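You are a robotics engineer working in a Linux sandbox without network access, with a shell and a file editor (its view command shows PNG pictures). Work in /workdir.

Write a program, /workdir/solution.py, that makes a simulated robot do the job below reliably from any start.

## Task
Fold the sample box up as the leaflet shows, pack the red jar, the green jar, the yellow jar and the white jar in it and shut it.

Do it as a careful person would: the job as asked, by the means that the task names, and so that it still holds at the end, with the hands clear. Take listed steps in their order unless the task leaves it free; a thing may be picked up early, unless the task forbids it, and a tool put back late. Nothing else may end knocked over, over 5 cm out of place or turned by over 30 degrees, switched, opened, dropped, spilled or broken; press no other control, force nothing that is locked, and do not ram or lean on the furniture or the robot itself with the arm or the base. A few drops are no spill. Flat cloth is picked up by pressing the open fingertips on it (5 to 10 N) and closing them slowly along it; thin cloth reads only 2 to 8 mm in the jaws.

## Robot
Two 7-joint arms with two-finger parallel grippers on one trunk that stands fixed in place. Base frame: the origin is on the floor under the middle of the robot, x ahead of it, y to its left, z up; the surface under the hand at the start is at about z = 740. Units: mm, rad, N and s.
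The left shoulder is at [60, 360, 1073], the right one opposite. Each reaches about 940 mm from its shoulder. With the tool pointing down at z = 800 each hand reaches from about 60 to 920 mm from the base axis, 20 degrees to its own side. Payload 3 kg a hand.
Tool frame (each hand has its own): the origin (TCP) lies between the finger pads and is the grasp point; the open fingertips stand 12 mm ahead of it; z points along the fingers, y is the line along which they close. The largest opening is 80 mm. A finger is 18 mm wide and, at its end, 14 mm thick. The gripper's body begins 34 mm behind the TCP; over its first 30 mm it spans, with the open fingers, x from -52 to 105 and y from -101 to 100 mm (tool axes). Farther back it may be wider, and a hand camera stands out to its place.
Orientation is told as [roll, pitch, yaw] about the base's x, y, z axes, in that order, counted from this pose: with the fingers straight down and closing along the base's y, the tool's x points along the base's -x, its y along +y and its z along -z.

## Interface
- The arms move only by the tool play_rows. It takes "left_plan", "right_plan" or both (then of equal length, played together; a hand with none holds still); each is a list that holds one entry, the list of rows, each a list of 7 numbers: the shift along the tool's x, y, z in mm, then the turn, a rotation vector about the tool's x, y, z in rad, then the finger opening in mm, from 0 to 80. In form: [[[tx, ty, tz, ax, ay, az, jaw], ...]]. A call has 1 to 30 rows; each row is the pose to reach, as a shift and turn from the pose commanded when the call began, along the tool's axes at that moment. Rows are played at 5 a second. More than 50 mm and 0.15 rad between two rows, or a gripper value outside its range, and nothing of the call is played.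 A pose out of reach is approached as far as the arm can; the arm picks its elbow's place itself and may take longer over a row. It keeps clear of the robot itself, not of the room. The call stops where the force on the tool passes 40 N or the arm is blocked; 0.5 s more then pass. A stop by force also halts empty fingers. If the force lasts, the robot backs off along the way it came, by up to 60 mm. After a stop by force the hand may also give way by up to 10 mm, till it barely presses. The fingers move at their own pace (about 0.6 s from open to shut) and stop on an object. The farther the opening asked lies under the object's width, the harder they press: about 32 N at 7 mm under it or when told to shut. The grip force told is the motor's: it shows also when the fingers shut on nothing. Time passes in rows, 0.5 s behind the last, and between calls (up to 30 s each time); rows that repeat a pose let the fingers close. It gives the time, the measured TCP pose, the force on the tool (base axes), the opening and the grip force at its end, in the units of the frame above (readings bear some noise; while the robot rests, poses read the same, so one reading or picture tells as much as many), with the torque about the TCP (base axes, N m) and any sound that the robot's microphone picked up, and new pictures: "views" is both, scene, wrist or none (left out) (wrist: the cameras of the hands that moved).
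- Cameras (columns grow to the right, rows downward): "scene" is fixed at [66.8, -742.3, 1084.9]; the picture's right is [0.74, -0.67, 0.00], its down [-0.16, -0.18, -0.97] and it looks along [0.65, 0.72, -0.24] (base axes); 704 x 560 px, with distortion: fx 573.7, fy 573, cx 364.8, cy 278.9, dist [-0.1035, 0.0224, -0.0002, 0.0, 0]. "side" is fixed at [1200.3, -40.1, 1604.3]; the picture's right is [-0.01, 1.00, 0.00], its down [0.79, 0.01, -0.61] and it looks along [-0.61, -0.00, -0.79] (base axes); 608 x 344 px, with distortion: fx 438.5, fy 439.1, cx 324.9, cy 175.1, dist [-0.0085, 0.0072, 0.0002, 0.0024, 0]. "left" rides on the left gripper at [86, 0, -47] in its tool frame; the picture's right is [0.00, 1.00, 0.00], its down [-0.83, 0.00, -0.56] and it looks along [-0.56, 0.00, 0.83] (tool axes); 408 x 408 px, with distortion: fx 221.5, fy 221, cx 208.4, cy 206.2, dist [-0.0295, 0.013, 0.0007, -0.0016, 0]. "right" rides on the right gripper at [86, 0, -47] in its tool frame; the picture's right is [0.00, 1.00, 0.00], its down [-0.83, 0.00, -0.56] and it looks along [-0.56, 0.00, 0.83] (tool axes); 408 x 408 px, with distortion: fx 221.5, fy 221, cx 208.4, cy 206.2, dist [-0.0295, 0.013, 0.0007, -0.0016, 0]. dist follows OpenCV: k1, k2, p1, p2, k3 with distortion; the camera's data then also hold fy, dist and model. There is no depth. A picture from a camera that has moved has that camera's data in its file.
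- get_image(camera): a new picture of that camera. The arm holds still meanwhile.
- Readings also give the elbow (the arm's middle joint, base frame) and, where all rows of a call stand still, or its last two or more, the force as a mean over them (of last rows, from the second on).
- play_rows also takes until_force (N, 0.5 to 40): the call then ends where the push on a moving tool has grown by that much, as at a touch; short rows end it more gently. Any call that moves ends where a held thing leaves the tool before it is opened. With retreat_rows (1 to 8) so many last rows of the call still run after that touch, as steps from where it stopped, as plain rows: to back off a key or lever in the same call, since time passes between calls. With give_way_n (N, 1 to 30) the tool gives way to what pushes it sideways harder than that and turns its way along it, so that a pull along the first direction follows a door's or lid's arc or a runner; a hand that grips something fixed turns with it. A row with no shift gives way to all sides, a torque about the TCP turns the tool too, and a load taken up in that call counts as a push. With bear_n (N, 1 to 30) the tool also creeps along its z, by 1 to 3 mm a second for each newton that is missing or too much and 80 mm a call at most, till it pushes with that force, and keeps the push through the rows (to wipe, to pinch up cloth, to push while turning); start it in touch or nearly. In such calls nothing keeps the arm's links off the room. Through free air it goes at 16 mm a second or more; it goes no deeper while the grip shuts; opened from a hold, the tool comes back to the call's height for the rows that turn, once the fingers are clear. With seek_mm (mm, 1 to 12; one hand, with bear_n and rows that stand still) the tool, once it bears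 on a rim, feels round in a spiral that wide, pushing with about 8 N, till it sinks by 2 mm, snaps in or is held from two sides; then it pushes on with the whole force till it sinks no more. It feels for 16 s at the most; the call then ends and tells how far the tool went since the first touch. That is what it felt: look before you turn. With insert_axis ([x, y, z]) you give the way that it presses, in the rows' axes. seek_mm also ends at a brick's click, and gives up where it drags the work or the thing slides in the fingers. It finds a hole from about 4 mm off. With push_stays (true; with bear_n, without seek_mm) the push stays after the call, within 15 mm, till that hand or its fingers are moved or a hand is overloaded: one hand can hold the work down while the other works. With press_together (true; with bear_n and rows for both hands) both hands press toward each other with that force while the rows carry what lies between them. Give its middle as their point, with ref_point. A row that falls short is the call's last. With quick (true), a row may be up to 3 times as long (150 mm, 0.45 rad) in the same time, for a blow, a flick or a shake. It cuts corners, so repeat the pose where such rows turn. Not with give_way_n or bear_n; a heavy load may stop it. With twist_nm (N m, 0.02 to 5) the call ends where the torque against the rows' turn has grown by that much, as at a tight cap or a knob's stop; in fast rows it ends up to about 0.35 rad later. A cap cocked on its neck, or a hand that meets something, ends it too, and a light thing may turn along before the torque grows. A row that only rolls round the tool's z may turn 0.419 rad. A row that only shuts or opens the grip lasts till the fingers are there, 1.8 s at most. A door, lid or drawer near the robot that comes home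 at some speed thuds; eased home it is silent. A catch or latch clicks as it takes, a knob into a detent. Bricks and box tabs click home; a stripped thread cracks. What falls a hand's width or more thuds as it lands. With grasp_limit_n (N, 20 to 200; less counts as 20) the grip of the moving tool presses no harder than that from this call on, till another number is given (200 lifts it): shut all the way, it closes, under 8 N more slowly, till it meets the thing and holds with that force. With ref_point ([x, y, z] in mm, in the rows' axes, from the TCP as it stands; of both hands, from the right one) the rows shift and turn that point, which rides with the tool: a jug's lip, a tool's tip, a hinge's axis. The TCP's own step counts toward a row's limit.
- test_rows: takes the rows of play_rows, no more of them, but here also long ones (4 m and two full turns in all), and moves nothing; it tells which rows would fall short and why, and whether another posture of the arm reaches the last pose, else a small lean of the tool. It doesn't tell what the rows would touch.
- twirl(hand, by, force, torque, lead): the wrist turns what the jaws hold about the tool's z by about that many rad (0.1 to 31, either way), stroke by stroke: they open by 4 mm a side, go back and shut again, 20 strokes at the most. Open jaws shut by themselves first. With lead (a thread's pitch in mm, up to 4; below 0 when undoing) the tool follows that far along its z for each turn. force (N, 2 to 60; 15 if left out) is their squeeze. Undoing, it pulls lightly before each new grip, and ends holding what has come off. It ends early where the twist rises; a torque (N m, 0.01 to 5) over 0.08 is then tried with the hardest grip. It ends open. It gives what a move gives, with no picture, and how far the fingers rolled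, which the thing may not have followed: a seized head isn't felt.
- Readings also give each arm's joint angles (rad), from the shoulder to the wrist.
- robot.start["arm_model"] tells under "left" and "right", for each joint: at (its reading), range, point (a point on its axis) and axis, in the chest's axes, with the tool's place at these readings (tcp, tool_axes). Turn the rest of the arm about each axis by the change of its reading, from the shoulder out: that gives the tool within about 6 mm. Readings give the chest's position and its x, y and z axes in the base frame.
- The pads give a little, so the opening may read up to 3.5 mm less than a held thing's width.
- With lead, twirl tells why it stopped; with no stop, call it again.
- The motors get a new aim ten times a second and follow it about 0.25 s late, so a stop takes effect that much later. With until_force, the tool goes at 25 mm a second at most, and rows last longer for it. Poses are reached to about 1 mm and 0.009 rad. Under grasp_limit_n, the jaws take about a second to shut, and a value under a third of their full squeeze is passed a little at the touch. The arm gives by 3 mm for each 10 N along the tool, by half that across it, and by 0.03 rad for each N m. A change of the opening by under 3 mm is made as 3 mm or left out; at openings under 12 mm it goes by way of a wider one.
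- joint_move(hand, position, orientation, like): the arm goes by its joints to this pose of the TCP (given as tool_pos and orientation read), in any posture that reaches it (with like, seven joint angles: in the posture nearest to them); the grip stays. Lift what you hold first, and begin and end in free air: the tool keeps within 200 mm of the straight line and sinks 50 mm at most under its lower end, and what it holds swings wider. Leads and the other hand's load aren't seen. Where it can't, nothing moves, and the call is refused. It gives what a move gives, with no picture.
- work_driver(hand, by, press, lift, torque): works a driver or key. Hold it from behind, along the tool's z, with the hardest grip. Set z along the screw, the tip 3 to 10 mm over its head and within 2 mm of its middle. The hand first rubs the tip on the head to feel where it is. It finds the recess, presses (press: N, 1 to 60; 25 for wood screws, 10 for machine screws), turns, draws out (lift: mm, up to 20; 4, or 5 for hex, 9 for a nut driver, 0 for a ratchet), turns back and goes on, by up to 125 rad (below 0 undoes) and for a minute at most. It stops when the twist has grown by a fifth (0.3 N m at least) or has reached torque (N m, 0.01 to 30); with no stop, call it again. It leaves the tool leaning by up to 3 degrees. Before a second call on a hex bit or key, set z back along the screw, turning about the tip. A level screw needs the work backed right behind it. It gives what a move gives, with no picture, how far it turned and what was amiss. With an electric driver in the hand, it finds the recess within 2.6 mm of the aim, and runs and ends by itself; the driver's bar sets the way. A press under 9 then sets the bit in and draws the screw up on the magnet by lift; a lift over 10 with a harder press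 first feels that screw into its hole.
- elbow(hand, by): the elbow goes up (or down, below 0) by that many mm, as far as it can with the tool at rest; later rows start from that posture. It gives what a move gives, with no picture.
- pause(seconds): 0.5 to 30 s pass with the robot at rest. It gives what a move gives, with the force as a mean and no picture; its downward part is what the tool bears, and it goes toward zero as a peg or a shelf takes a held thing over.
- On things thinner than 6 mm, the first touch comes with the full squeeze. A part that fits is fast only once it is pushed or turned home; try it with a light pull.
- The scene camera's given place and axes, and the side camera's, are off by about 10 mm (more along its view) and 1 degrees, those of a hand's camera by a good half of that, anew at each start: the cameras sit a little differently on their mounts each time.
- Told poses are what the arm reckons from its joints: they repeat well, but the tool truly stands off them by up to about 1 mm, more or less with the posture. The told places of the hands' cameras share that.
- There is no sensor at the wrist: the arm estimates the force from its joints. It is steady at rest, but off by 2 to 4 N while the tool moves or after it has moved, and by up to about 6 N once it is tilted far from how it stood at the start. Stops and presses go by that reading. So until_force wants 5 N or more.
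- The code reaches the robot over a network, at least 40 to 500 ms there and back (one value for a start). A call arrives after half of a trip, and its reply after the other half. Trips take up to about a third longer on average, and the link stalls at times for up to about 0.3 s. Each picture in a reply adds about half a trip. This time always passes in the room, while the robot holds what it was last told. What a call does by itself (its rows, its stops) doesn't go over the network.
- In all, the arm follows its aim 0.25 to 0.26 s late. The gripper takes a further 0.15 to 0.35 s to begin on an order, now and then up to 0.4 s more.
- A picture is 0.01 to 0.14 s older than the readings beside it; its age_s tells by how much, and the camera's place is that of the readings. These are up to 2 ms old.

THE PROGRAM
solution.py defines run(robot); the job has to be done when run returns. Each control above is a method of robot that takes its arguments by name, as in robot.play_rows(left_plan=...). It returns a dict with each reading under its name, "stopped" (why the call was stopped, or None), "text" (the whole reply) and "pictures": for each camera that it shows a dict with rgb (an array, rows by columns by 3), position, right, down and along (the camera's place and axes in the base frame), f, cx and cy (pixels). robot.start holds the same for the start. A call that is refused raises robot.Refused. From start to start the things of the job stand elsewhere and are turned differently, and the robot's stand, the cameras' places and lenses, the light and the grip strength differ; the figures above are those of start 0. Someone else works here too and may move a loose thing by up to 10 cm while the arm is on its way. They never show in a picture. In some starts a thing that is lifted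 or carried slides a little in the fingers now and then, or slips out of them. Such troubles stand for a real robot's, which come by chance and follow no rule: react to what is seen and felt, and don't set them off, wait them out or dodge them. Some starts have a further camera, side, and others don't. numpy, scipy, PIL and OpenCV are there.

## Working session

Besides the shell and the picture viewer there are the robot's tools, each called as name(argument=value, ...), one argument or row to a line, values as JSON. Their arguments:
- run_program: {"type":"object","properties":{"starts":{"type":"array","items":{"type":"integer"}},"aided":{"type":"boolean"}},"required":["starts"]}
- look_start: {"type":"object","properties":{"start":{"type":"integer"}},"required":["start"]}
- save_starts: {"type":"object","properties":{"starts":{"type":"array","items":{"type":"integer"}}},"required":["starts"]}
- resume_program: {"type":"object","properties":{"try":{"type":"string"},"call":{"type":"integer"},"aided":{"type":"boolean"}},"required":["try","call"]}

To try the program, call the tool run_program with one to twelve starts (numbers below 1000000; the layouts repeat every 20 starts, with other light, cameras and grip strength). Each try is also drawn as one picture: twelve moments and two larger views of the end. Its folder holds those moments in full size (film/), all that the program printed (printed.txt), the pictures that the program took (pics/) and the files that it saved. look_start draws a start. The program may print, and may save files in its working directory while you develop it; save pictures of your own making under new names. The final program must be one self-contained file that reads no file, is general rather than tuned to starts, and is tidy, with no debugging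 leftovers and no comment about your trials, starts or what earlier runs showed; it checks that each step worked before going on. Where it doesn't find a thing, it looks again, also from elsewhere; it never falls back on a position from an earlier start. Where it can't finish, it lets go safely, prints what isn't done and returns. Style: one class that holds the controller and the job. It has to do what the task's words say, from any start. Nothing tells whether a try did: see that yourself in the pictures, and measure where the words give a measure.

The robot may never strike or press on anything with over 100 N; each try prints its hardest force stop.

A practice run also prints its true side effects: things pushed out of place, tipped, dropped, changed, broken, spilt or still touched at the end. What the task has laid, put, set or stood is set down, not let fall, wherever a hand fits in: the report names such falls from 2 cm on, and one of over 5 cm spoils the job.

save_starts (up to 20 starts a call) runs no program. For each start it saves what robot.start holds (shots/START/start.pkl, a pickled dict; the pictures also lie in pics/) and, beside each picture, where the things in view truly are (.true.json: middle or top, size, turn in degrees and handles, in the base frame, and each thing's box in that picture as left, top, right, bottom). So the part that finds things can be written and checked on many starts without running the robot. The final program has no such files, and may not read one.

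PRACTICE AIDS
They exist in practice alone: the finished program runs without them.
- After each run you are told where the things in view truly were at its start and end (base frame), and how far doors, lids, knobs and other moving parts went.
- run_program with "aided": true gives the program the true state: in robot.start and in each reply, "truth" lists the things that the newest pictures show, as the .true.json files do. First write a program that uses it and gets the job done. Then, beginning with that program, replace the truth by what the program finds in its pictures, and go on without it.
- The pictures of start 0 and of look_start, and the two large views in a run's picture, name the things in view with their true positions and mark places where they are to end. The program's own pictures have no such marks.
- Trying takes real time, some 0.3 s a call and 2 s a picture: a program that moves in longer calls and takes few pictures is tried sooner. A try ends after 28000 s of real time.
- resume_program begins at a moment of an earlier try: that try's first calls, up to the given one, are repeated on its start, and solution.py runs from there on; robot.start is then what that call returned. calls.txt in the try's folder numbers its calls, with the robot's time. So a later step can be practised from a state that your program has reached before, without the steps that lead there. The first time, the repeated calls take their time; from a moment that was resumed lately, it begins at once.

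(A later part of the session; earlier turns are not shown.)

```bash
cd /workdir; cat src/b_arm.py src/c_eye.py
```

```text
    # ------------------------------------------------------------------ moving the arms

    def note(self, reply):
        self.reading.update(reply)
        self.clicks += str(reply.get('heard')).count('click')
        return reply

    def measured(self, hand):
        orientation = Rotation.from_euler('xyz', self.reading[hand + '_orientation']).as_matrix() @ NEUTRAL
        return vec(*self.reading[hand + '_tool_pos']), orientation

    def to_base(self, point, pose=None):
        pose = self.pose if pose is None else pose
        return vec(pose[0], pose[1], TABLE) + turn(Z, pose[2]) @ point

    def to_box(self, point, pose=None):
        pose = self.pose if pose is None else pose
        return (point - vec(pose[0], pose[1], TABLE)) @ turn(Z, pose[2])

    def at(self, point, tool, part=TIP, jaw=None, pose=None):
        """The waypoint that puts a part of the tool (tool axes) on a point of the box's frame."""
        pose = self.pose if pose is None else pose
        return self.to_base(vec(*point) - tool @ part, pose), turn(Z, pose[2]) @ tool, jaw

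    def aimed(self, hand, part):
        position, orientation = self.aim[hand]
        return self.to_box(position + orientation @ part)

    def shifted(self, hand, shift, jaw=None):
        position, orientation = self.aim[hand]
        return position + turn(Z, self.pose[2]) @ vec(*shift), orientation, jaw

    @staticmethod
    def foot(tool, jaw=0, toward=0 * X):
        """The fingertips' lowest edge or corner; of those on the side `toward`, if that is given."""
        corners = np.array([(9 * a, (jaw / 2 + 14) * b, 12) for a in (-1, 1) for b in (-1, 1)])
        merit = corners @ tool.T @ (3 * toward - Z)
        return corners[merit > merit.max() - 0.3].mean(axis=0)

    def rows_for(self, ways, step):
        """Cuts the hands' waypoints into equally many poses, none farther apart than a row may be."""
        poses = {hand: [(*self.aim[hand], self.jaw[hand])] for hand in ways}
        for i in range(max(map(len, ways.values()))):
            legs = {}
            for hand, way in ways.items():
                (p0, r0, j0), (p1, r1, j1) = poses[hand][-1], way[min(i, len(way) - 1)]
                legs[hand] = (p0, r0, j0, p1 - p0, Rotation.from_matrix(r0.T @ r1).as_rotvec(), 0 if j1 is None else j1 - j0)
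            count = int(max(max(np.linalg.norm(leg[3]) / step, np.linalg.norm(leg[4]) / 0.14) for leg in legs.values())) + 1
            for hand, (p0, r0, j0, shift, twist, opening) in legs.items():
                for f in np.arange(1, count + 1) / count:
                    poses[hand].append((p0 + f * shift, r0 @ Rotation.from_rotvec(f * twist).as_matrix(), j0 + f * opening))
        return {hand: way[1:] for hand, way in poses.items()}

    def move(self, ways, step=40, rest=0, **options):
        """Moves the hands through their waypoints. Tells whether a touch (until_force) ended the move."""
        if self.holder and self.holder[0] in ways:
            self.holder = None
        poses = self.rows_for({hand: way if isinstance(way, list) else [way] for hand, way in ways.items()}, step)
        poses = {hand: way + way[-1:] * rest for hand, way in poses.items()}
        total, done = len(next(iter(poses.values()))), 0
        while done < total:
            batch = {hand: way[done:done + 30] for hand, way in poses.items()}
            plans = {}
            for hand, way in batch.items():
                position, orientation = self.aim[hand]
                plans[hand + '_plan'] = [[[*((p - position) @ orientation).tolist(),
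                                           *Rotation.from_matrix(orientation.T @ r).as_rotvec().tolist(),
                                           float(np.clip(jaw, 0, 80))] for p, r, jaw in way]]
            stopped = self.note(self.robot.play_rows(views='none', **plans, **options))['stopped'] or ''
            row = re.search(r'row (\d+)', stopped)
            played = min(int(row.group(1)) if row else 30, total - done)
            for hand, way in batch.items():
                before = way[played - 2][0] if played > 1 else self.aim[hand][0]
                position, orientation, self.jaw[hand] = way[played - 1]
                if "row's line" in stopped:
                    leg = position - before
                    position = before + leg * np.clip((self.measured(hand)[0] - before) @ leg / max(leg @ leg, 1e-9), -3, 1)
                elif stopped or 'bear_n' in options:
                    position, orientation = self.measured(hand)
                self.aim[hand] = (position, orientation)
            done += played
            if 'held thing' in stopped:
                if self.carried:
                    name, self.carried = self.carried, None
                    raise RuntimeError(f'the {name} jar slipped from the fingers')
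            elif 'passed its limit' in stopped or 'blocked' in stopped:
                raise RuntimeError('a hand ran into something')
            elif stopped:
                return True
        return False

    def go(self, hand, way, **options):
        return self.move({hand: way}, **options)

    def grip(self, hand, jaw):
        self.go(hand, (*self.aim[hand], jaw), rest=3)
        return self.reading[hand + '_gripper_width']

    def wait(self, seconds):
        self.note(self.robot.pause(seconds=seconds))

    def give(self):
        """How far the hand that holds the box has been drawn along with it."""
        return self.measured(self.holder[0])[0] - self.holder[1] if self.holder else 0 * X

    def follow_holder(self):
        shift = self.give()
        self.pose = self.pose + shift * (1, 1, 0)
        self.holder = self.holder and (self.holder[0], self.holder[1] + shift)

    def touch(self, hand, end, force=6):
        """Creeps toward a waypoint. Tells whether it met something that pushes back, yields, or stops it twice."""
        way, given, first = end[0] - self.aim[hand][0], self.give(), None
        way /= np.linalg.norm(way)
        for _ in range(6):
            stopped = self.go(hand, end, step=1.2, until_force=force)
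            if (self.give() - given) @ way > 0.8:
                return True
            if not stopped:
                return False
            here = self.aim[hand][0]
            if -way @ self.reading[hand + '_wrist_force'] > force or (first is not None and np.linalg.norm(here - first) < 1.5):
                return True
            first = here
        return True

    def take_posture(self, hand, waypoint, wrist=None):
        """Goes by the joints to a waypoint high over the table, with the elbow upright."""
        position, orientation, _ = waypoint
        sign = -1 if hand == 'left' else 1
        out = (position - 207 * orientation[:, 2])[:2] - SHOULDER[hand]
        heading = np.arctan2(out[1], out[0])
        roll = (heading - np.arctan2(-orientation[1, 0], -orientation[0, 0]) + np.pi) % (2 * np.pi) - np.pi
        shoulder, elbow = (np.interp(np.linalg.norm(out), (300, 550, 750), a) for a in ((-0.6, 0.1, 0.8), (2.8, 2.2, 1.2)))
        like = [sign * heading, shoulder, 0, elbow, *(wrist or (0, np.pi - shoulder - elbow, sign * roll))]
        self.note(self.robot.joint_move(hand=hand, position=position.tolist(), like=[float(q) for q in like],
                                        orientation=Rotation.from_matrix(orientation @ NEUTRAL).as_euler('xyz').tolist()))
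        self.aim[hand] = (position, orientation)

    def rise(self, height):
        """Lifts both hands straight up till their fingertips are at least so high over the table."""
        ways = {}
        for hand in HANDS:
            if np.linalg.norm(self.measured(hand)[0] - self.aim[hand][0]) > 3:
                self.aim[hand] = self.measured(hand)
            missing = height - self.aimed(hand, TIP)[2]
            if missing > 2:
                ways[hand] = [self.shifted(hand, Z * min(missing, 15)), self.shifted(hand, Z * missing)]
        if ways:
            self.move(ways, step=30)
        for hand in ways:
            if np.linalg.norm(self.measured(hand)[0] - self.aim[hand][0]) > 2:
                self.aim[hand] = self.measured(hand)

    def within_reach(self, hand, point, tool):
        """The tool's orientation, leaned toward the arm's shoulder if the point lies too far out for it."""
        home = self.to_box(vec(*SHOULDER[hand], TABLE)) - (point - 219 * tool[:, 2]) * (1, 1, 0)
        distance = np.linalg.norm(home[:2])
        return lean(*home[:2] / distance * np.clip((distance - 772) / 3.5, 0, 30)) @ tool

    def hold(self, hand, point, tool, jaw, force):
        """Presses the fingertips on a point of the box and leaves them pressing."""
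        point, foot = vec(*point), self.foot(tool, jaw)
        self.go(hand, [self.at(point + Z * up, tool, foot, jaw) for up in (70, 25)])
        self.check_unmoved(hand)
        self.go(hand, self.at(point + Z * 3.5, tool, foot), step=12)
        self.go(hand, self.at(point - Z * 6, tool, foot), step=0.6, until_force=5)
        self.go(hand, self.shifted(hand, -1.5 * Z), step=0.5)
        self.go(hand, self.shifted(hand, 0 * Z), rest=4, bear_n=force, push_stays=True,
                insert_axis=(-self.aim[hand][1][2]).tolist())
        if abs(self.aimed(hand, foot)[2] - point[2]) > 8:
            raise RuntimeError('the box is not under the holding hand')
        self.holder = hand, self.measured(hand)[0]

    def let_go(self):
        """Frees both hands from whatever they are at."""
        for hand in HANDS:
            try:
                self.aim[hand] = self.measured(hand)
                if hand == 'left' and self.carried:
                    self.set_down(self.jars[self.carried], self.aim[hand][1])
                elif self.reading[hand + '_gripper_force'] > 15 and self.reading[hand + '_gripper_width'] > 1:
                    self.grip(hand, min(self.reading[hand + '_gripper_width'] + 25, 80))
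                position, orientation = self.aim[hand]
                self.go(hand, (position - 45 * orientation[:, 2] + 10 * Z, orientation, None), step=10)
            except (RuntimeError, self.robot.Refused) as trouble:
                print('while letting go:', trouble)
        self.carried = None

    # ------------------------------------------------------------------ pictures

    def photos(self, hands=HANDS):
        return [self.develop(hand, self.note(self.robot.get_image(camera=hand))['pictures'][hand]) for hand in hands]

    def develop(self, hand, picture):
        """Prepares a hand camera's picture: how much warmer than the blue table each pixel is."""
        rgb = cv2.GaussianBlur(picture['rgb'].astype(np.float32), (0, 0), 0.7)
        light = rgb.sum(axis=2) + 15
        warmth = (rgb[..., 0] - rgb[..., 2]) / light
        level = self.table_warmth.get(hand, np.percentile(warmth, 15))
        alike = warmth[np.abs(warmth - level) < 0.03]
        if alike.size > 10000:
            level = np.median(alike)
        self.table_warmth.setdefault(hand, level)
        tint = warmth - level
        greenish = (rgb[..., 1] - (rgb[..., 0] + rgb[..., 2]) / 2) / light
        lit = light > 110
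        return {'hand': hand, 'origin': vec(*picture['position']),
                'axes': np.column_stack([picture[k] for k in ('right', 'down', 'along')]),
                'focal': vec(picture['f'], picture.get('fy', picture['f'])),
                'centre': vec(picture['cx'], picture['cy']), 'dist': picture.get('dist', [0] * 5),
                'tint': tint, 'light': light, 'greenish': greenish,
                'table': lit & (tint < 0.04) & (greenish < 0.04),
                'card': lit & (tint > 0.13) & (np.abs(greenish) < 0.045)}

    def project(self, view, points, mount=None):
        """Pixels of points in the base frame, and whether they lie ahead of the camera."""
        mount = self.mount[view['hand']] if mount is None else mount
        q = ((points - view['origin']) @ view['axes'] - mount[:3]) @ Rotation.from_rotvec(np.radians(mount[3:])).as_matrix()
        depth = np.maximum(q[..., 2], 20)
        x, y = q[..., 0] / depth, q[..., 1] / depth
        k1, k2, p1, p2, k3 = view['dist']
        r = np.minimum(x * x + y * y, 2.2)
        g = 1 + k1 * r + k2 * r ** 2 + k3 * r ** 3
        bent = np.stack([x * g + 2 * p1 * x * y + p2 * (r + 2 * x * x), y * g + p1 * (r + 2 * y * y) + 2 * p2 * x * y], -1)
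        return bent * view['focal'] + view['centre'], q[..., 2] > 20

    @staticmethod
    def sample(image, pixels):
        pixels = pixels.astype(np.float32)
        return cv2.remap(image.astype(np.float32), pixels[..., 0], pixels[..., 1], cv2.INTER_LINEAR)

    def from_above(self, view, image, height, cells=None):
        """An image of the view, laid out on the table's map as if all it shows lay at this height."""
        cells = self.cells if cells is None else cells
        pixels, ahead = self.project(view, np.dstack([cells, np.full(cells.shape[:2], TABLE + height)]))
        return self.sample(image, pixels) * ahead

    # ------------------------------------------------------------------ the box's shape

    @staticmethod
    def rims():
        """Points along each panel's outline, on both of its faces."""
        rims = {}
        for name, (_, _, _, outline) in PANELS.items():
            corners = np.array(outline, float)
            points, ways = [], []
            for a, b in zip(corners, np.roll(corners, -1, axis=0)):
                length = np.linalg.norm(b - a)
                for f in np.linspace(0, 1, int(length / 6) + 2)[:-1]:
                    points.append(a + f * (b - a))
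                    ways.append((b - a) / length * (f > 0))
            flat = np.array([points, np.add(points, ways)])
            rims[name] = np.stack([np.dstack([flat, np.full(flat.shape[:2], z)]) for z in (1.2, CARD)])
        return rims

    def shape(self, pose, angles):
        """The rim points in the base frame: panel -> array [face, point or its neighbour, number, xyz]."""
        frames = {'base': (turn(Z, pose[2]), vec(pose[0], pose[1], TABLE))}
        for name, (parent, crease, outward, _) in PANELS.items():
            if parent:
                rotation, shift = frames[parent]
                angle = angles['inner' if name == 'top' else name]      # the wall's narrow top takes half of the roll
                fold, pivot = turn(np.cross(outward, Z), angle), vec(*crease, CARD / 2)
                frames[name] = (rotation @ fold, shift + rotation @ (pivot - fold @ pivot))
        return {name: self.rim[name] @ rotation.T + shift for name, (rotation, shift) in frames.items()}

    @staticmethod
    def paint(size, polygons):
        mask = np.zeros(size, np.uint8)
        for points in polygons:
            if len(points) > 2:
                cv2.fillConvexPoly(mask, cv2.convexHull(np.round(points * 16).astype(np.int32)), 1, shift=4)
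        return mask

    def silhouette(self, view, shape, scale=1):
        seen = (self.project(view, points[:, 0].reshape(-1, 3)) for points in shape.values())
        return self.paint(tuple(scale * n for n in view['tint'].shape), [scale * pixels[ahead] for pixels, ahead in seen])

    def mismatch(self, views, pose, angles):
        """Pixels of bare table under the box's silhouette, less the pixels of card under it."""
        shape = self.shape(pose, angles)
        masks = [self.silhouette(view, shape) > 0 for view in views]
        return sum(int(v['table'][m].sum()) - int(v['card'][m].sum()) for v, m in zip(views, masks))

    def edges(self, view, shape, reach):
        """Pairs the silhouette's points with the card's edge against the table, up to `reach` pixels away.

        Gives (face, number) of each paired rim point, its outward direction in the picture, how far along
        that direction the edge lies, and the number of points that could have been paired.
        """
        mask = self.silhouette(view, shape, 2)
        pixels, ahead = self.project(view, np.concatenate(list(shape.values()), axis=2))
        way = pixels[1, 1] - pixels[1, 0]
        length = np.linalg.norm(way, axis=1)
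        number = np.tile(np.flatnonzero((length > 0.1) & ahead.all(axis=(0, 1))), 2)
        normal = way[number, ::-1] * (1, -1) / length[number, None] * np.repeat([1, -1], len(number) // 2)[:, None]
        face = ((pixels[1, 0, number] - pixels[0, 0, number]) * normal).sum(axis=1) > 0
        start = pixels[face.astype(int), 0, number]

        def across(image, offsets, scale=1):
            return self.sample(image, scale * (start[:, None] + normal[:, None] * np.asarray(offsets)[:, None]))
        cover = across(mask, [-3, -1, 1, 2.5, 4], 2)
        outer = (cover[:, :2].min(axis=1) > 0.5) & (cover[:, 2:].max(axis=1) < 0.5)
        offsets = np.arange(-reach - 2.5, reach + 3, 0.5)
        warm, card, table = (across(image, offsets) for image in (view['tint'] * view['light'], view['card'], view['table']))
        open_to_view = outer & ((card + table)[:, [0, -1]].min(axis=1) > 0.5)
        excess = warm[:, 5:-5] - (warm[:, 1:-9] + warm[:, 9:-1]) / 2
        crossing = (excess[:, :-1] > 0) & (excess[:, 1:] <= 0) & (card[:, 1:-10] > 0.5) & (table[:, 10:-1] > 0.5)
        place = offsets[5:-6] + 0.5 * excess[:, :-1] / np.maximum(excess[:, :-1] - excess[:, 1:], 1e-6)
        place = np.where(crossing, place, np.inf)
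        place = place[np.arange(len(place)), np.abs(place).argmin(axis=1)]
        good = outer & np.isfinite(place)
        found = ((start * normal).sum(axis=1) + place)[good]
        return (face[good].astype(int), number[good]), normal[good], found, int((open_to_view | good).sum())

    def fit(self, views, creases=(), calibrate=False, reaches=(6, 3, 3), within=1.5):
        """Fits the box's pose, the creases' angles and, if asked, the cameras' mounts to the card's edges.

        Gives the share of the visible silhouette that then lies on an edge.
        """
        def unpack(p):
            mounts = dict(zip(HANDS, p[-12:].reshape(2, 6))) if calibrate else self.mount
            return p[:3], {**self.angles, **dict(zip(creases, p[3:]))}, mounts

        def misses(p, pairs):
            pose, angles, mounts = unpack(p)
            points = np.concatenate(list(self.shape(pose, angles).values()), axis=2)[:, 0]
            return np.concatenate([(self.project(view, points[which], mounts[view['hand']])[0] * normal).sum(axis=1) - found
                                   for view, (which, normal, found, _) in zip(views, pairs)])
        p = np.concatenate([self.pose, [self.angles[c] for c in creases]] + [self.mount[h] for h in HANDS if calibrate])
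        prior, spread = p.copy(), np.array([30, 30, 10] + [4] * len(creases) + [8, 8, 8, 1, 1, 1] * 2 * calibrate)
        leeway = np.array([np.inf] * 3 + [7] * len(creases) + [np.inf] * 12 * calibrate)
        for reach in reaches:
            shape = self.shape(self.pose, self.angles)
            pairs = [self.edges(view, shape, reach) for view in views]
            p = least_squares(lambda q: np.concatenate([misses(q, pairs), 0.3 * (q - prior) / spread]), p,
                              bounds=(prior - leeway, prior + leeway), loss='cauchy', f_scale=reach / 5, x_scale=spread, max_nfev=15).x
            self.pose, self.angles, self.mount = unpack(p)
        return (np.abs(misses(p, pairs)) < within).sum() / max(sum(pair[3] for pair in pairs), 60)

    def search(self, views):
        """Finds the box anywhere on the table by sliding and turning its shadow, as a camera casts it, over the map."""
        maps = [(self.from_above(v, v['card'], CARD) - self.from_above(v, v['table'], CARD)).astype(np.float32) for v in views]
        best = (-np.inf, None)
        for yaw in range(0, 360, 3):
            shape, score = self.shape(vec(*self.pose[:2], yaw), self.angles), 0
            for view, image in zip(views, maps):
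                eye, shadows = view['origin'], []
                for points in shape.values():
                    rays = points[:, 0].reshape(-1, 3) - eye
                    spots = eye + rays * (TABLE - eye[2]) / np.minimum(rays[:, 2:], -50)
                    shadows.append((spots[:, 1::-1] - self.pose[1::-1]) / self.CELL + 100)
                shadow = self.paint((201, 201), shadows)
                kernel = 2.0 * shadow - cv2.dilate(shadow, np.ones((7, 7), np.uint8))
                score = score + cv2.filter2D(image, -1, kernel.astype(np.float32), borderType=cv2.BORDER_CONSTANT)
            cell = np.unravel_index(score.argmax(), score.shape)
            best = max(best, (score[cell], (*self.cells[cell], yaw)))
        self.pose = vec(*best[1])

    def read_creases(self, views, creases, expected):
        """Takes the angles of these creases that explain the views best; in doubt, those expected."""
        expected = tuple(expected[crease] for crease in creases)
        trials = itertools.product(np.arange(0, 111, 5 * len(creases)), repeat=len(creases))
        best = min(itertools.chain([expected], trials), key=lambda trial: (
            self.mismatch(views, self.pose, {**self.angles, **dict(zip(creases, trial))})
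            + 4 * np.abs(np.subtract(trial, expected)).sum()))
        self.angles = {**self.angles, **dict(zip(creases, best))}

    def check_unmoved(self, *hands):
        shape = self.shape(self.pose, self.angles)
        for view in self.photos(hands):
            under = cv2.erode(self.silhouette(view, shape), np.ones((11, 11), np.uint8)) > 0
            if view['table'][under].sum() > 0.03 * under.sum() + 300:
                raise RuntimeError('the box has been moved')

    # ------------------------------------------------------------------ the table and the jars

    def find_jar(self, name, view):
        """How well the roundest patch of the jar's colour matches its lid, and the patch's place."""
        tint, greenish, light = view['tint'], view['greenish'], view['light']
        ground = np.median(light[view['table'] | view['card']])
        colour = {'red': (greenish < -0.045) & (tint > 0.13),
                  'green': (greenish > 0.04) & (tint < 0.12),
                  'yellow': (greenish > 0.033) & (tint > 0.2) & (light > 0.75 * ground),
                  'white': (np.abs(greenish) < 0.025) & (np.abs(tint - 0.085) < 0.04) & (light > 1.08 * ground)}[name]
        lid = np.pi * JAR_RADIUS ** 2
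        _, _, sizes, middles = cv2.connectedComponentsWithStats((self.from_above(view, colour, JAR_HEIGHT) > 0.5).astype(np.uint8))
        around = np.stack(np.meshgrid(*[np.arange(-45, 46.0)] * 2, indexing='ij'), -1)
        disc = cv2.getStructuringElement(cv2.MORPH_ELLIPSE, (39, 39)).astype(np.float32)
        best = (0, None)
        for size, middle in zip(sizes[1:, cv2.CC_STAT_AREA] * self.CELL ** 2, middles[1:]):
            cells = self.cells[0, 0] + middle[::-1] * self.CELL + around
            if 0.6 * lid < size < 2.6 * lid and np.linalg.norm(cells[45, 45] - view['origin'][:2]) < 1.5 * (view['origin'][2] - TABLE):
                patch = self.from_above(view, colour * light, JAR_HEIGHT, cells)
                patch = np.minimum(patch / np.percentile(patch[patch > 0], 70), 1) ** 3
                score = cv2.filter2D(patch.astype(np.float32), -1, disc, borderType=cv2.BORDER_CONSTANT)
                match = score.max() / max(disc.sum(), patch.sum())
                if match > best[0]:
                    best = (match, cells[score > 0.99 * score.max()].mean(axis=0))
        return best

    def map_table(self, views):
        """Notes where these views show bare table and where they show jars."""
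        for view in views:
            close = np.linalg.norm(self.cells - view['origin'][:2], axis=2) < 2 * (view['origin'][2] - TABLE)
            self.bare |= close & (self.from_above(view, view['table'], 0) > 0.6)
        for name in JARS:
            match, place = max((self.find_jar(name, view) for view in views), key=lambda found: found[0])
            if match > 0.62:
                self.jars[name] = place

    def free_table(self):
        """The table's front edge, and for each y of the map how far out the table is free."""
        shape = self.shape(self.pose, dict.fromkeys(PANELS, 0.0))
        under_box = self.paint(self.bare.shape, [(points[0, 0, :, 1::-1] - self.cells[0, 0, ::-1]) / self.CELL for points in shape.values()])
        bare = cv2.morphologyEx(self.bare.astype(np.uint8), cv2.MORPH_OPEN, np.ones((3, 3), np.uint8))
        _, patches, sizes, _ = cv2.connectedComponentsWithStats(bare)
        top = np.isin(patches, 1 + np.flatnonzero(sizes[1:, cv2.CC_STAT_HEIGHT] * self.CELL > 200))
        xs, ys = self.cells[:, 0, 0], self.cells[0, :, 1]
        edge = np.percentile(xs[top.argmax(axis=0)][(np.abs(ys) < 450) & top.any(axis=0)], 35)
        free = bare | under_box
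        for place in self.jars.values():
            free |= np.linalg.norm(self.cells - place, axis=2) < 45
        blocked = (cv2.morphologyEx(free, cv2.MORPH_CLOSE, np.ones((9, 9), np.uint8)) == 0) & (xs[:, None] > edge + 220)
        blocked[-1] = True
        return edge, xs[blocked.argmax(axis=0)]

    # ------------------------------------------------------------------ looking

    def look_down(self, places, height=420):
        """Pictures straight down from over these places (hand -> x, y)."""
        tool = turn(Y, 34) @ NEUTRAL
        self.rise(200)
        self.move({hand: (vec(*place, TABLE + height) - tool @ CAMERA, tool, 80) for hand, place in places.items()}, rest=1)
        return self.photos(places)

    def perch(self, height, swivel=0):
        """Takes the hands over the box's two ends, from where their cameras face each other, and takes pictures."""
        self.rise(height)
        if self.aim['left'][1][2, 2] > -0.6:
            self.rise(280)
            self.take_posture('left', self.at((0, -150, 280), FRONT))
        square = np.clip(180 - self.pose[2], -45, 45) if swivel else 0
        ways = {'left': self.at((0.7 * swivel, -130, height), turn(Z, square + swivel) @ FRONT, jaw=80),
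                'right': self.at((0.7 * swivel, 245, height), turn(Z, square - swivel) @ BACK, jaw=80)}
        self.move(ways, rest=1)
        for hand in HANDS:
            if abs(self.reading[hand + '_joint angles'][2]) > 0.45:
                self.note(self.robot.elbow(hand=hand, by=250))
        return self.photos()

    def find_box(self):
        """Looks for the box from high above, from one place after another till its outline fits."""
        last_seen = self.pose
        for x, y in ((540, -200), (470, -330), (620, -100)):
            views = self.look_down({'left': (x + 20, y + 460), 'right': (x, y)})
            for _ in range(2):
                self.search(views)
            if self.fit(views, reaches=(12, 7, 4), within=5) > 0.5:
                return views
            self.pose = last_seen
        raise RuntimeError('the box is not to be seen')

    def survey(self):
        """Finds the flat blank, uses it to calibrate the hand cameras, and maps the table."""
        views = self.find_box()
        for swivel in (150, 80, 0):
            views += self.perch(140, swivel)
        if self.fit(views, calibrate=True, reaches=(16, 10, 6, 3, 3)) < 0.75:
            self.mount = {hand: np.zeros(6) for hand in HANDS}
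            raise RuntimeError('the pictures of the blank do not agree')
        self.map_table(views)
        self.views = views[-2:]
        self.fit(self.views)

    def look(self, *groups, height=140):
        """Measures the box's pose and the angles in each group of creases anew."""
        for lost in (False, True, True):
            if lost:
                self.map_table(self.find_box())
            self.views = self.perch(height)
            pose, expected = self.pose, dict(self.angles)
            for reaches in ((14, 6), (6, 3)):
                for group in groups:
                    self.read_creases(self.views, group, expected)
                self.fit(self.views, reaches=reaches)
            if self.fit(self.views, [crease for group in groups for crease in group]) > 0.6:
                self.map_table(self.views)
                return
            self.pose, self.angles = pose, expected
        raise RuntimeError('the box does not look as it should')
```

```bash
cd /workdir; cat src/d_job.py
```

```text
    # ------------------------------------------------------------------ placing the box

    def rolled(self):
        return self.angles['front'] > 75 and self.angles['inner'] > 65

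    def loose_jars(self):
        return {name: place for name, place in self.jars.items() if not self.is_packed(name)}

    def make_room(self, *needs):
        """Slides the box to where both arms reach it and nothing is in the hands' way.

        Each need is (how far the work reaches out beyond the box's middle, from Y, to Y).
        """
        for _ in range(5):
            edge, depth = self.free_table()
            x, y = max(520, edge + 115), self.pose[1]
            clear_ahead = 140 if self.rolled() else 260
            for _ in range(2):
                far_out, leftward, reach = (0, -85, 735) if self.rolled() else (125, 150, 745)
                lowest = SHOULDER['left'][1] - leftward - np.sqrt(max(reach ** 2 - (x + far_out - SHOULDER['left'][0]) ** 2, 0))
                highest = min([-25] + [jar[1] - clear_ahead for jar in self.loose_jars().values() if abs(jar[0] - x) < 230])
                y = max(min(self.pose[1], highest - 5), lowest + 5)
                ys = y - self.cells[0, :, 1]
                limit = min(depth[(ys > a) & (ys < b)].min() - out for out, a, b in (*needs, (172, -215, 215), (142, 215, 320)))
                x = max(min(max(520, edge + 115), limit - 6), edge + 80)
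            target = vec(x, y, 180)
            self.clear_way(target)
            off = self.pose - target
            if -30 < off[0] < np.clip(limit - x, 6, 30) and abs(off[1]) < 9 and abs(off[2]) < 3.5:
                return
            self.slide(target)
        raise RuntimeError('the box does not slide into place')

    def in_the_way(self, place, target):
        """Whether a jar at this place would meet the box on its way to the target, or the hands at work there."""
        point = vec(*place, TABLE)
        x, y, _ = np.abs(self.to_box(point, target) - 60 * Y)
        if x < 182 and y < (185 if self.rolled() else 308):
            return True
        for f in np.linspace(0.1, 1, 10):
            x, y, _ = self.to_box(point, self.pose + f * (target - self.pose))
            reaches = [(90, -80)] if self.rolled() else [(138, -133), (83, -191)]
            if any(np.hypot(max(abs(x) - half, 0), max(end - y, 0)) < JAR_RADIUS + 3 and y < 340 for half, end in reaches):
                return True
        return False

    def clear_way(self, target):
        """Sets the jars that are in the way aside."""
        edge, _ = self.free_table()
        names = [name for name, place in self.loose_jars().items() if self.in_the_way(place, target)]
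        for name in names:
            spots = [vec(x, y) for x in np.arange(max(edge + 70, 400), 700, 20) for y in np.arange(0, 500, 20)]
            spots.sort(key=lambda spot: np.linalg.norm(spot - self.jars[name]))
            spot = next((spot for spot in spots if not self.in_the_way(spot - (0, 45), target)
                         and all(np.linalg.norm(spot - place) > 85 for other, place in self.jars.items() if other != name)), None)
            if spot is None:
                raise RuntimeError(f'there is no room to set the {name} jar aside')
            self.set_down(spot, self.pick_up(name), lift=45)
        if names:
            self.look()

    def slide(self, target):
        """Presses on both ends of the box and draws it over the table."""
        points = {'left': vec(0, -73, WALL) if self.rolled() else vec(0, -165, CARD), 'right': vec(0, 160, CARD)}
        tools = {'left': self.within_reach('left', points['left'], lean(0, -8) @ FRONT), 'right': lean(0, 4) @ BACK}

        def ways(poses, up):
            return {hand: [self.at(points[hand] + Z * up, tools[hand], self.foot(tools[hand]), 0, pose) for pose in poses]
                    for hand in HANDS}
        self.move(ways([self.pose], 60))
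        self.check_unmoved(*HANDS)
        self.move(ways([self.pose], 3), step=12)
        self.move(ways([self.pose], 0), step=0.6, rest=1)
        self.move(ways([self.pose], 0), rest=4, bear_n=10)
        way = target - self.pose
        lag = np.clip(way * 0.3, (-5, -2, -1), (2, 2, 1))       # the arms and the pads give a little
        self.move(ways([self.pose + f * (way + lag) for f in np.linspace(0.2, 1, 5)], 0), step=6, rest=1, bear_n=10)
        self.pose = target
        self.look()

    # ------------------------------------------------------------------ folding one panel

    def find_edge(self, hand, edge, outward, tool):
        """Feels for a flat panel's free edge with the side of the closed fingertips; gives where it is."""
        foot = self.foot(tool, toward=-outward)
        sunk = (tool @ (foot - self.foot(tool)))[2]
        outside = edge + 8 * outward + sunk * Z
        self.go(hand, self.at(outside + 30 * Z, tool, foot, 0))
        self.go(hand, self.at(outside + 2.5 * Z, tool, foot), step=8)
        on_table = self.go(hand, self.at(outside - 1.5 * Z, tool, foot), step=0.35, until_force=5)
        outside[2] = np.clip(self.aimed(hand, foot)[2] - sunk + 0.7, -0.5, 1.5) + sunk if on_table else 0.5 + sunk
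        self.go(hand, self.at(outside, tool, foot), step=1)
        if not self.touch(hand, self.at(outside - 16 * outward, tool, foot)):
            raise RuntimeError("a panel's edge was not felt")
        return self.aimed(hand, foot)

    def lift_edge(self, hand, edge, outward, length, tool, top, press, creep=0.06, dwell=3):
        """Presses against a flat panel's edge and lifts it by friction, so that it stays a little off the table.

        Gives where on the box the edge was felt.
        """
        foot = self.foot(tool, toward=-outward)
        found = self.find_edge(hand, edge, outward, tool)
        felt = found - self.give() @ turn(Z, self.pose[2])
        crease = found - length * outward
        self.go(hand, self.at(found - press * outward, tool, foot), step=2)
        self.go(hand, [self.at(crease + (length - press - creep * a) * swing(outward, a)[0], tool, foot)
                       for a in np.arange(2, top + 0.1, 3)], step=8, rest=5 * dwell)
        self.go(hand, self.shifted(hand, 22 * outward + 4 * Z), step=8)
        self.follow_holder()
        return felt

    def bend(self, name, place, length, tool, goal, radius, dwell=7):
        """Bends a panel that stands off the table over to `goal` degrees with the right hand and lets it spring back."""
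        outward, start = PANELS[name][2], self.angles[name]
        foot, crease = self.foot(tool, toward=-outward), vec(*place, CARD / 2)
        floor = 2 + (tool @ (foot - self.foot(tool)))[2]
        drop = max(crease[2] + length * np.sin(np.radians(min(start, 16))) - floor, 1)

        def point(a):
            along, normal = swing(outward, a)
            if a >= 90:
                return crease + radius * along + 1.5 * normal
            return (crease + (length - np.interp(a, (40, 80), (2.5, 0))) * along + np.interp(a, (40, 80), (0, 1.5)) * normal
                    - Z * np.interp(a, (16, 30, 90), (drop, max(drop, 12), length - radius)))
        outside = point(start) + 11 * outward
        outside[2] = floor if start < 24 else outside[2] - 2
        self.go('right', self.at(outside * (1, 1, 0) + 75 * Z, tool, foot, 0))
        self.go('right', self.at(outside + 20 * Z, tool, foot))
        self.go('right', self.at(outside, tool, foot), step=8)
        if start < 24 and self.touch('right', self.at(outside - 15 * outward, tool, foot)):
            crease += outward * ((self.aimed('right', foot) - crease) @ outward - length * np.cos(np.radians(15)))
        first = 15 if start < 24 else start - 3
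        self.go('right', [self.at(point(a), tool, foot) for a in np.linspace(first, goal, int((goal - first) / 6) + 2)], step=10)
        self.wait(dwell)
        self.go('right', [self.at(point(a), tool, foot) for a in np.linspace(goal, 0.45 * goal, 6)], step=14)
        self.go('right', self.shifted('right', 6 * outward + 45 * Z))
        self.angles[name] = max(start, 0.63 * (goal - 12))

    def crease(self, name, place, length, tool, goal, radius, dwell=7, lifting_tool=None):
        """Lifts a panel off the table if it still lies flat, and bends it over."""
        outward = PANELS[name][2]
        if self.angles[name] < 10:
            edge, lifting_tool = vec(*place, 0) + length * outward, tool if lifting_tool is None else lifting_tool
            self.go('right', self.at(edge + 10 * outward + 85 * Z, lifting_tool, jaw=0))
            self.lift_edge('right', edge, outward, length, lifting_tool, top=40, press=4.3)
            self.angles[name] = 17
        self.bend(name, place, length, tool, goal, radius, dwell)

    # ------------------------------------------------------------------ the leaflet's steps

    def start_side(self, side, sign):
        self.make_room(*[(245, 0, 130)] * (sign < 0))
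        self.hold('left', (0, -60, CARD), lean(0, -14) @ FRONT, 80, 25)
        self.go('right', self.at((sign * 150, 110, 100), lean(0, 12) @ BACK, jaw=0))
        self.crease(side + ' side', (sign * 86.5, 55), 53.5, lean(0, 12) @ BACK, 62, 43, dwell=4)

    def stand_side(self, side, sign, attempt):
        self.make_room(*[(245, -45, 60)] * (sign < 0))
        self.hold('left', (0, -165, CARD), lean(0, -12) @ FRONT, 80, 22)
        self.bend(side + ' side', (sign * 86.5, 0), 53.5, lean(0, 4) @ BACK, 138 + 6 * attempt, 43)

    def fold_ears(self, end, sy):
        """Sweeps both ears at one end of the standing sides inward, while the other hand holds the other end."""
        self.make_room()
        if sy > 0:
            hand = 'right'
            self.hold('left', (0, -165, CARD), lean(0, -12) @ FRONT, 80, 22)
        else:
            hand = 'left'
            self.hold('right', (0, 170, CARD), lean(0, 12) @ BACK, 80, 22)
        fingers = np.array([(9 * a, 14 * b, 0) for a in (-1, 1) for b in (-1, 1)])
        for name, sx in ((f'far {end} ear', -1), (f'near {end} ear', 1)):
            def pose(a, up=0, sx=sx):
                along, normal = (turn(Z, sx * sy * a) @ way for way in (sy * Y, sx * X))
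                tool = lean(sx * np.interp(a, (45, 100), (17, 0)), sy * np.interp(a, (-10, 40), (8, 16))) @ NEAR
                corners = fingers @ tool.T
                height = np.interp(a, (30, 60, 100), (5, 9, 18)) + up - corners[:, 2].min()
                return self.at(vec(sx * 88, sy * 73.2, height) + 38 * along + (1.5 - (corners @ normal).min()) * normal, tool, jaw=0)
            if self.angles[name] < 70:
                self.go(hand, pose(-18, 75))
                self.go(hand, pose(-18), step=15)
                self.go(hand, [pose(a) for a in np.linspace(-5, 150, 20)], step=12)
                self.wait(6)
                self.go(hand, [pose(a) for a in np.linspace(150, 72, 7)], step=14)
                self.go(hand, pose(72, 70))
                self.angles[name] = 87

    def pinch_near_side(self):
        """Takes the near side between the right hand's fingers and holds it upright."""
        def pose(a, back=0, jaw=None):
            tilt = lean(90 - a, 0)
            tool = tilt @ lean(0, 30) @ BACK
            return self.at(vec(86.5, 40, 1.5) + 30.5 * tilt[:, 2] - back * tool[:, 2], tool, jaw=jaw)
        start = min(self.angles['near side'], 89)
        self.go('right', pose(start, 70, 36))
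        self.check_unmoved('right')
        self.go('right', pose(start), step=15)
        if not 1 < self.grip('right', 0) < 7:
            raise RuntimeError('the near side is not between the fingers')
        self.go('right', [pose(a) for a in np.linspace(start, 89, 5)], rest=2)
        self.holder = 'right', self.measured('right')[0]

    def raise_front(self):
        """Pushes the front wall up against the ears and the inner wall on over them, with the back of one finger."""
        def pose(x, y, z, jaw):
            return self.at((x, y, z), NEAR, vec(0, -jaw / 2 - 14, 12), jaw)
        if self.angles['front'] + self.angles['inner'] < 10:
            felt = self.lift_edge('left', vec(48, -191, 0), -Y, 113, NEAR, top=53, press=2, creep=0.1, dwell=2)
            self.pose = vec(*self.to_base(Y * np.clip(felt[1] + 189.5, -2.5, 2.5))[:2], self.pose[2])
            self.go('left', self.at((48, -215, 85), NEAR))
        self.go('left', pose(48, -203, 70, 0))
        self.go('left', pose(48, -200, 14, 0), step=12)
        way = []
        for a in range(16, 73, 4):
            _, y, z = vec(0, -76.5, -15.5) + (114 - 0.05 * a) * swing(-Y, a)[0]
            way.append(pose(48, y, z, np.interp(a, (32, 60), (0, 64))))
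        self.go('left', way, step=8)
        self.go('left', [pose(np.interp(y, (-110, -40), (48, 0)), y, z, 64) for y, z in (
            (-92, 94), (-76, 97), (-62, 97), (-50, 93), (-40, 86), (-30, 76), (-24, 68), (-20, 61))], step=5)

    def astride(self, outside, inside, height):
        """The left hand over the front wall, with the inner faces of its fingers at these two Y."""
        return self.at((0, (inside + outside) / 2, height), NEAR, jaw=inside - outside)

    def close_wall(self, first=8):
        """One finger presses the inner wall down while the other comes up behind the front wall; then both push it home."""
        for a in range(first, 65, 8):
            along, normal = swing(Y, -a)
            _, inside, z = vec(0, -74, WALL) + np.interp(a, (8, 56), (38, 46)) * along - 2 * normal
            self.go('left', self.astride(-79.5 - np.interp(a, (16, 32), (18, 0)) * (first == 8), inside, z), step=3, rest=2)
        for jaw in (23, 19):
            self.go('left', self.astride(-79.5, jaw - 79.5, 16), step=3, rest=3)
        for pinch in (8, 6):        # light enough to slide down the walls till the palm presses the tabs into their slots
            self.go('left', self.astride(-80.5, -66.5, 15), step=2, rest=3)
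            self.go('left', self.astride(-73.5 - pinch / 2, -73.5 + pinch / 2, 15), step=2, rest=6)
            self.go('left', self.shifted('left', -8 * Z), step=0.5, rest=8)
            if self.clicks >= 2:
                break

    def roll_front(self):
        """Rolls the front wall over the ears, while the right hand holds the box by its near side."""
        self.make_room()
        self.go('left', self.at((48, -215, 110), NEAR, jaw=0))
        self.pinch_near_side()
        if self.angles['inner'] < 35:
            self.raise_front()
            self.close_wall()
        else:                       # it was rolled before and has sprung open
            self.go('left', [self.astride(-132, -52, 110), self.astride(-132, -52, 90)])
            self.go('left', [self.astride(-132, -52, 70), self.astride(-132, -52, 36)], step=12)
            self.go('left', [self.astride(-100, -20, 38), self.astride(-79.5, 0, 42), self.astride(-79.5, 0, 50),
                             self.astride(-79.5, -36, 50)], step=4, rest=5)
            self.close_wall(first=24)
        self.grip('left', 40)
        self.go('left', self.shifted('left', 90 * Z))
        self.grip('right', 36)
        position, orientation = self.aim['right']
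        self.go('right', (position - 90 * orientation[:, 2], orientation, None))
        self.angles.update({'front': 90, 'inner': 90, 'near side': 89, 'far side': 89, 'near front ear': 90, 'far front ear': 90})

    def look_at_wall(self):
        if self.clicks >= 2:
            self.angles.update({'front': 90, 'inner': 90, 'near side': 89, 'far side': 89})
            self.look()
        else:
            self.look(['front', 'inner'], ['near side'], ['far side'])

    def lock_tabs(self, attempt):
        """Presses on the rolled wall till the inner wall's tabs click into their slots."""
        self.hold('left', (0, -73, WALL), FRONT, 70, 11 + 6 * attempt)
        self.wait(1)

    def hold_lid(self):
        self.hold('left', (0, 152, CARD), lean(0, -18) @ FRONT, 50, 25)

    def fold_wing(self, side, sign, attempt):
        self.make_room(*[(236, 205, 305)] * (sign < 0))
        self.hold_lid()
        self.crease(side + ' wing', (sign * 82, 243), 45.5, lean(0, 20) @ BACK, 158 + 4 * attempt, 32)

    def fold_flap(self, attempt):
        self.make_room()
        self.hold_lid()
        self.go('right', self.at((0, 335, 120), lean(0, 10) @ BACK, jaw=0))
        self.crease('flap', (0, 272.5), 44.5, lean(0, 20) @ BACK, 122 + 8 * attempt, 33, lifting_tool=NEAR)

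    # ------------------------------------------------------------------ the jars

    def is_packed(self, name):
        if name not in self.jars or not self.rolled():
            return False
        x, y, _ = self.to_box(vec(*self.jars[name], TABLE))
        return abs(x) < 68 and abs(y) < 56

    def find_jars(self, names):
        """Looks for these jars afresh, from one place after another till all are found."""
        for name in names:
            self.jars.pop(name, None)
        for place in ((540, 230), (self.pose[0], self.pose[1] + 90), (680, 260), (440, 400), (640, 80)):
            self.map_table(self.look_down({'left': place}, 330))
            if all(name in self.jars for name in names):
                return
        raise RuntimeError('a jar is not to be seen')

    def grip_for(self, name):
        """The left hand's orientation (base frame) in which its fingers keep clearest of the other jars."""
        place = self.jars[name]

        def room(yaw):
            fingers = [place + s * 35 * turn(Z, yaw)[:2, 0] for s in (-1, 1)]
            gaps = [np.linalg.norm(finger - other) for finger in fingers for key, other in self.jars.items() if key != name]
            return min(gaps + [48]) - 0.02 * abs(yaw - 10)
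        tool = turn(Z, max(range(-30, 151, 10), key=room) + 180 - self.pose[2]) @ FRONT
        return turn(Z, self.pose[2]) @ self.within_reach('left', self.to_box(vec(*place, TABLE)), tool)

    def pick_up(self, name):
        """Takes a jar from the table with the left hand; gives the orientation that it is held in."""
        self.rise(125)
        for _ in range(5):
            if name not in self.jars:
                self.find_jars([name])
            tool, expected = self.grip_for(name), self.jars[name]
            self.go('left', (vec(*expected, TABLE + 135), tool, 60), rest=1)
            view, = self.photos(['left'])
            self.jars.pop(name)
            self.map_table([view])
            if name in self.jars and np.linalg.norm(self.jars[name] - expected) < 15:
                break
        else:
            raise RuntimeError(f'the {name} jar is not where it was seen')
        tool, place = self.grip_for(name), vec(*self.jars[name], TABLE + 22)
        self.go('left', [(place + Z * up, tool, 60) for up in (80, 32)], step=25)
        if self.touch('left', (place, tool, 60), force=8) or not 34 < self.grip('left', 0) < 42:
            self.jars.pop(name)
            raise RuntimeError(f'the {name} jar is not between the fingers')
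        self.carried = name
        return tool

    def set_down(self, place, tool, floor=0, lift=0):
        """Carries the held jar to a place, lowers it till it stands, and lets go."""
        spot = vec(*place, TABLE + 22 + floor)
        position, orientation = self.aim['left']
        height = max(position[2], TABLE + 22 + lift)
        self.go('left', [(vec(*position[:2], height), orientation, 0), (vec(*place, height), tool, 0)], step=25)
        stands = self.touch('left', (spot - 3 * Z, tool, 0), force=7)
        if stands and self.aim['left'][0][2] > spot[2] + 16:
            self.go('left', (vec(*place, height), tool, 0), step=15)
            raise RuntimeError(f'something is under the {self.carried} jar')
        self.jars[self.carried], self.carried = vec(*place), None
        self.go('left', self.shifted('left', 0.7 * Z))
        self.grip('left', 47)
        self.go('left', self.shifted('left', 90 * Z), step=25)

    def pack(self, name):
        others = [self.to_box(vec(*self.jars[other], TABLE))[:2] for other in JARS if other != name and self.is_packed(other)]

        def room(slot):
            fingers = [slot + (s * 30, 0) for s in (-1, 1)]
            return min([min(np.linalg.norm(slot - other) - 44, *(np.linalg.norm(f - other) - 28 for f in fingers)) for other in others] + [0])
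        slots = [vec(x, y) for y in (26, -22) for x in (-32, 32)] + [vec(x, y) for y in range(-34, 39, 6) for x in range(-40, 41, 5)]
        slot = max(slots, key=room)
        tool = self.pick_up(name)
        if tool[2, 2] > -0.997:         # held aslant, far out: bring it nearer and take it anew
            toward = SHOULDER['left'] - self.jars[name]
            spots = (self.jars[name] + turn(Z, a)[:2, :2] @ toward * f for f in (0.12, 0.2, 0.3) for a in (0, -30, -60))
            spot = max(spots, key=lambda s: min([np.linalg.norm(s - p) for n, p in self.jars.items() if n != name] + [80]))
            self.set_down(spot, tool, lift=45)
            self.pick_up(name)
        self.set_down(self.to_base(vec(*slot, 0))[:2], turn(Z, self.pose[2]) @ FRONT, floor=CARD, lift=72)

    def check_packed(self):
        """Looks into the box from above and keeps as packed only the jars that are seen there."""
        self.jars = self.loose_jars()
        self.rise(140)
        self.go('left', self.at((0, 10, 190), FRONT, jaw=80), rest=1)
        self.map_table(self.photos(['left']))

    # ------------------------------------------------------------------ shutting the lid

    def crease_back_wall(self):
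        """Lifts the lid by its flap till the back wall has taken a set and stays off the table."""
        flap = self.angles['flap']

        def pose(a, bow=0, back=0, jaw=None):
            tool = turn(X, a + bow + flap - 90) @ NEAR
            point = vec(0, 76.5, 1.5) + sum(length * swing(Y, b)[0] for length, b in ((53, a), (143, a + bow), (22, a + bow + flap)))
            return self.at(point - back * tool[:, 2], tool, jaw=jaw)
        self.go('right', pose(0, back=90, jaw=40))
        self.go('right', pose(0), step=20)
        if not 1 < self.grip('right', 0) < 7:
            raise RuntimeError('the flap is not between the fingers')
        self.go('right', [pose(a, min(11, 0.4 * a)) for a in range(4, 65, 4)], step=20)
        self.wait(5)
        if self.reading['right_gripper_width'] < 1:
            raise RuntimeError('the flap slipped from the fingers')
        self.go('right', [pose(56, 11), pose(48, 11), pose(50), pose(42), pose(34)], step=20)
        self.grip('right', 50)
        self.go('right', pose(34, back=50))
        self.go('right', self.shifted('right', 80 * Y, jaw=0))

    def behind_lid(self, point, normal, slant, jaw):
        """Puts the right hand's leading fingertip against the lid's outer face."""
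        tool = lean(0, slant) @ NEAR
        middle = vec(0, jaw / 2 + 7, 12)
        return self.at(point + normal * 7 * abs(tool[:, 1] @ normal), tool, middle, jaw)

    def cupping(self, gap):
        """The wide open right hand: one finger behind the back wall, the other on the lid, open by `gap` degrees."""
        a = np.radians(gap)
        slant = gap + np.degrees(np.arcsin((1.5 - 1.8 * np.sin(a) + 10.5 * np.cos(a)) / 80))
        return self.at((0, 78.3, 44), lean(0, slant) @ NEAR, vec(0, -40, 12), 80)

    def raise_lid(self):
        """Pushes the lid up from behind till the back wall stands, then on over the box."""
        def rising(a, radius, slant=48, jaw=0):
            along, normal = swing(Y, a)
            return self.behind_lid(vec(0, 76.5, 1.5) + radius * along + 1.5 * normal, normal, slant, jaw)

        def closing(gap):
            along, normal = swing(Y, 180 - gap)
            point = vec(0, 76.5, 54.5) + np.interp(gap, (55, 90), (86, 119)) * along + 1.5 * normal
            return self.behind_lid(point, normal, np.interp(gap, (55, 90), (61, 55)), 80)
        self.go('right', [rising(30, 250), rising(22, 215), rising(22, 180)])
        self.go('right', [rising(a, np.interp(a, (40, 90), (180, 172)), np.interp(a, (50, 90), (48, 55)), np.interp(a, (50, 90), (0, 80)))
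                          for a in np.linspace(26, 90, 13)], step=15)
        self.go('right', [closing(gap) for gap in range(90, 59, -6)], step=15)
        self.go('right', [self.cupping(gap) for gap in (55, 50, 45, 40, 36, 32)], step=5)

    def tuck_flap(self, tool):
        """Bends the flap in with the left hand, lowers it behind the front wall, and presses the lid home."""
        def pushing(gap, droop):
            along, normal = swing(Y, 180 + droop)
            edge = vec(0, 76.5, 54.5) + 143 * swing(Y, 180 - gap)[0]
            return self.at(edge + 26 * along + (1.5 + 9 * abs(tool[:, 0] @ normal)) * normal, tool, jaw=70)
        self.aim['left'] = self.measured('left')
        self.go('left', [self.shifted('left', (0, -5, 12)), self.shifted('left', (0, -45, 20))], step=10)
        self.aim['left'] = self.measured('left')
        self.go('right', [self.cupping(gap) for gap in (28, 24)], step=5)
        position, orientation, _ = pushing(24, 36)
        self.go('left', [(position - 25 * turn(Z, self.pose[2])[:, 1], orientation, None), pushing(24, 36)], step=10)
        self.go('left', [pushing(24, droop) for droop in (42, 48, 54, 60, 66, 72, 78, 82, 86)], step=5)
        gaps = (22, 20, 18, 16.5, 15.5)
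        self.move({'left': [pushing(gap, np.interp(gap, (15.5, 24), (88, 86))) for gap in gaps],
                   'right': [self.cupping(gap) for gap in gaps]}, step=3)
        self.go('left', [self.shifted('left', (0, -12, 2)), self.shifted('left', (0, -60, 30))], step=6)
        if self.go('right', [self.cupping(gap) for gap in (12, 8, 5, 3)], step=2, until_force=22):
            raise RuntimeError('the lid catches on something')
        self.go('right', [self.cupping(gap) for gap in (1.5, 0.3)], step=2, until_force=20)
        self.wait(5)
        self.go('right', [self.shifted('right', (0, 3, 3)), self.shifted('right', (0, 10, 60))], step=4)

    def shut(self):
        flat = self.angles['back'] < 15
        if flat:
            self.make_room()
        tool = lean(0, -70) @ BACK      # nearly level, so that the lid can come down over the hand
        self.rise(270)
        self.take_posture('left', self.at((0, -150, 270), tool), wrist=(1.6, 1.1, 0.7))
        self.hold('left', (0, -70, WALL), tool, 70, 13)
        self.angles.update(back=max(self.angles['back'], 27))
        if flat:
            self.crease_back_wall()
        else:
            self.go('right', self.at((0, 330, 230), lean(0, 30) @ NEAR, jaw=0))
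        self.raise_lid()
        self.angles.update(back=90, lid=90, flap=88)
        self.tuck_flap(tool)

    def is_shut(self):
        return self.angles['back'] > 80 and self.angles['back'] + self.angles['lid'] > 176

    # ------------------------------------------------------------------ the job

    def steps(self):
        """Each step: what it is for, what does it, what measures the outcome, and whether it is done."""
        def measuring(*groups, **options):
            return lambda: self.look(*groups, **options)

        def above(angle, *creases):
            return lambda: all(self.angles[crease] > angle for crease in creases)
        yield 'find the blank', lambda _: self.survey(), lambda: None, lambda: bool(self.views)
        for side, sign in (('near', 1), ('far', -1)):
            yield (f'lift the {side} side', lambda _, s=(side, sign): self.start_side(*s),
                   measuring([side + ' side']), above(23, side + ' side'))
        for side, sign in (('far', -1), ('near', 1)):
            yield (f'stand the {side} side up', lambda n, s=(side, sign): self.stand_side(*s, n),
                   measuring([side + ' side']), above(70, side + ' side'))
        for end, sign in (('back', 1), ('front', -1)):
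            ears = (f'near {end} ear', f'far {end} ear')
            yield (f'fold the {end} ears in', lambda _, s=(end, sign): self.fold_ears(*s),
                   measuring(['near side'], ['far side'], ears[:1], ears[1:]), above(70, *ears))
        yield ('roll the front wall over the ears', lambda _: self.roll_front(), self.look_at_wall, self.rolled)
        yield 'lock the tabs', self.lock_tabs, self.look_at_wall, lambda: self.clicks >= 2
        for side, sign in (('far', -1), ('near', 1)):
            yield (f'fold the {side} wing', lambda n, s=(side, sign): self.fold_wing(*s, n),
                   measuring([side + ' wing']), above(87, side + ' wing'))
        yield 'fold the flap', self.fold_flap, measuring(['flap']), above(60, 'flap')
        for name in JARS:
            yield (f'pack the {name} jar', lambda _, n=name: self.pack(n),
                   lambda: (self.look(), self.check_packed()), lambda n=name: self.is_packed(n))
        yield 'shut the lid', lambda _: self.shut(), measuring(['back', 'lid'], height=250), self.is_shut

    def succeeds(self, what, action):
        try:
            action()
        except (RuntimeError, self.robot.Refused) as trouble:
            print(f'{what}: {trouble}')
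            self.let_go()
            return False
        return True

    def achieve(self, what, act, measure, done):
        """Works at one step till its outcome is seen; gives up after four tries or if nothing can be seen."""
        for attempt in range(4):
            if done():
                return True
            self.succeeds(what, lambda: act(attempt))
            if not (self.succeeds(what, measure) or self.succeeds(what, measure)):
                return False
        return done()

    def run(self):
        steps = list(self.steps())
        for number, step in enumerate(steps):
            if not self.achieve(*step):
                print('Not done:', '; '.join(what for what, *_ in steps[number:]))
                return
        print('The box is folded, packed and shut.')


def run(robot):
    BoxPacker(robot).run()
```

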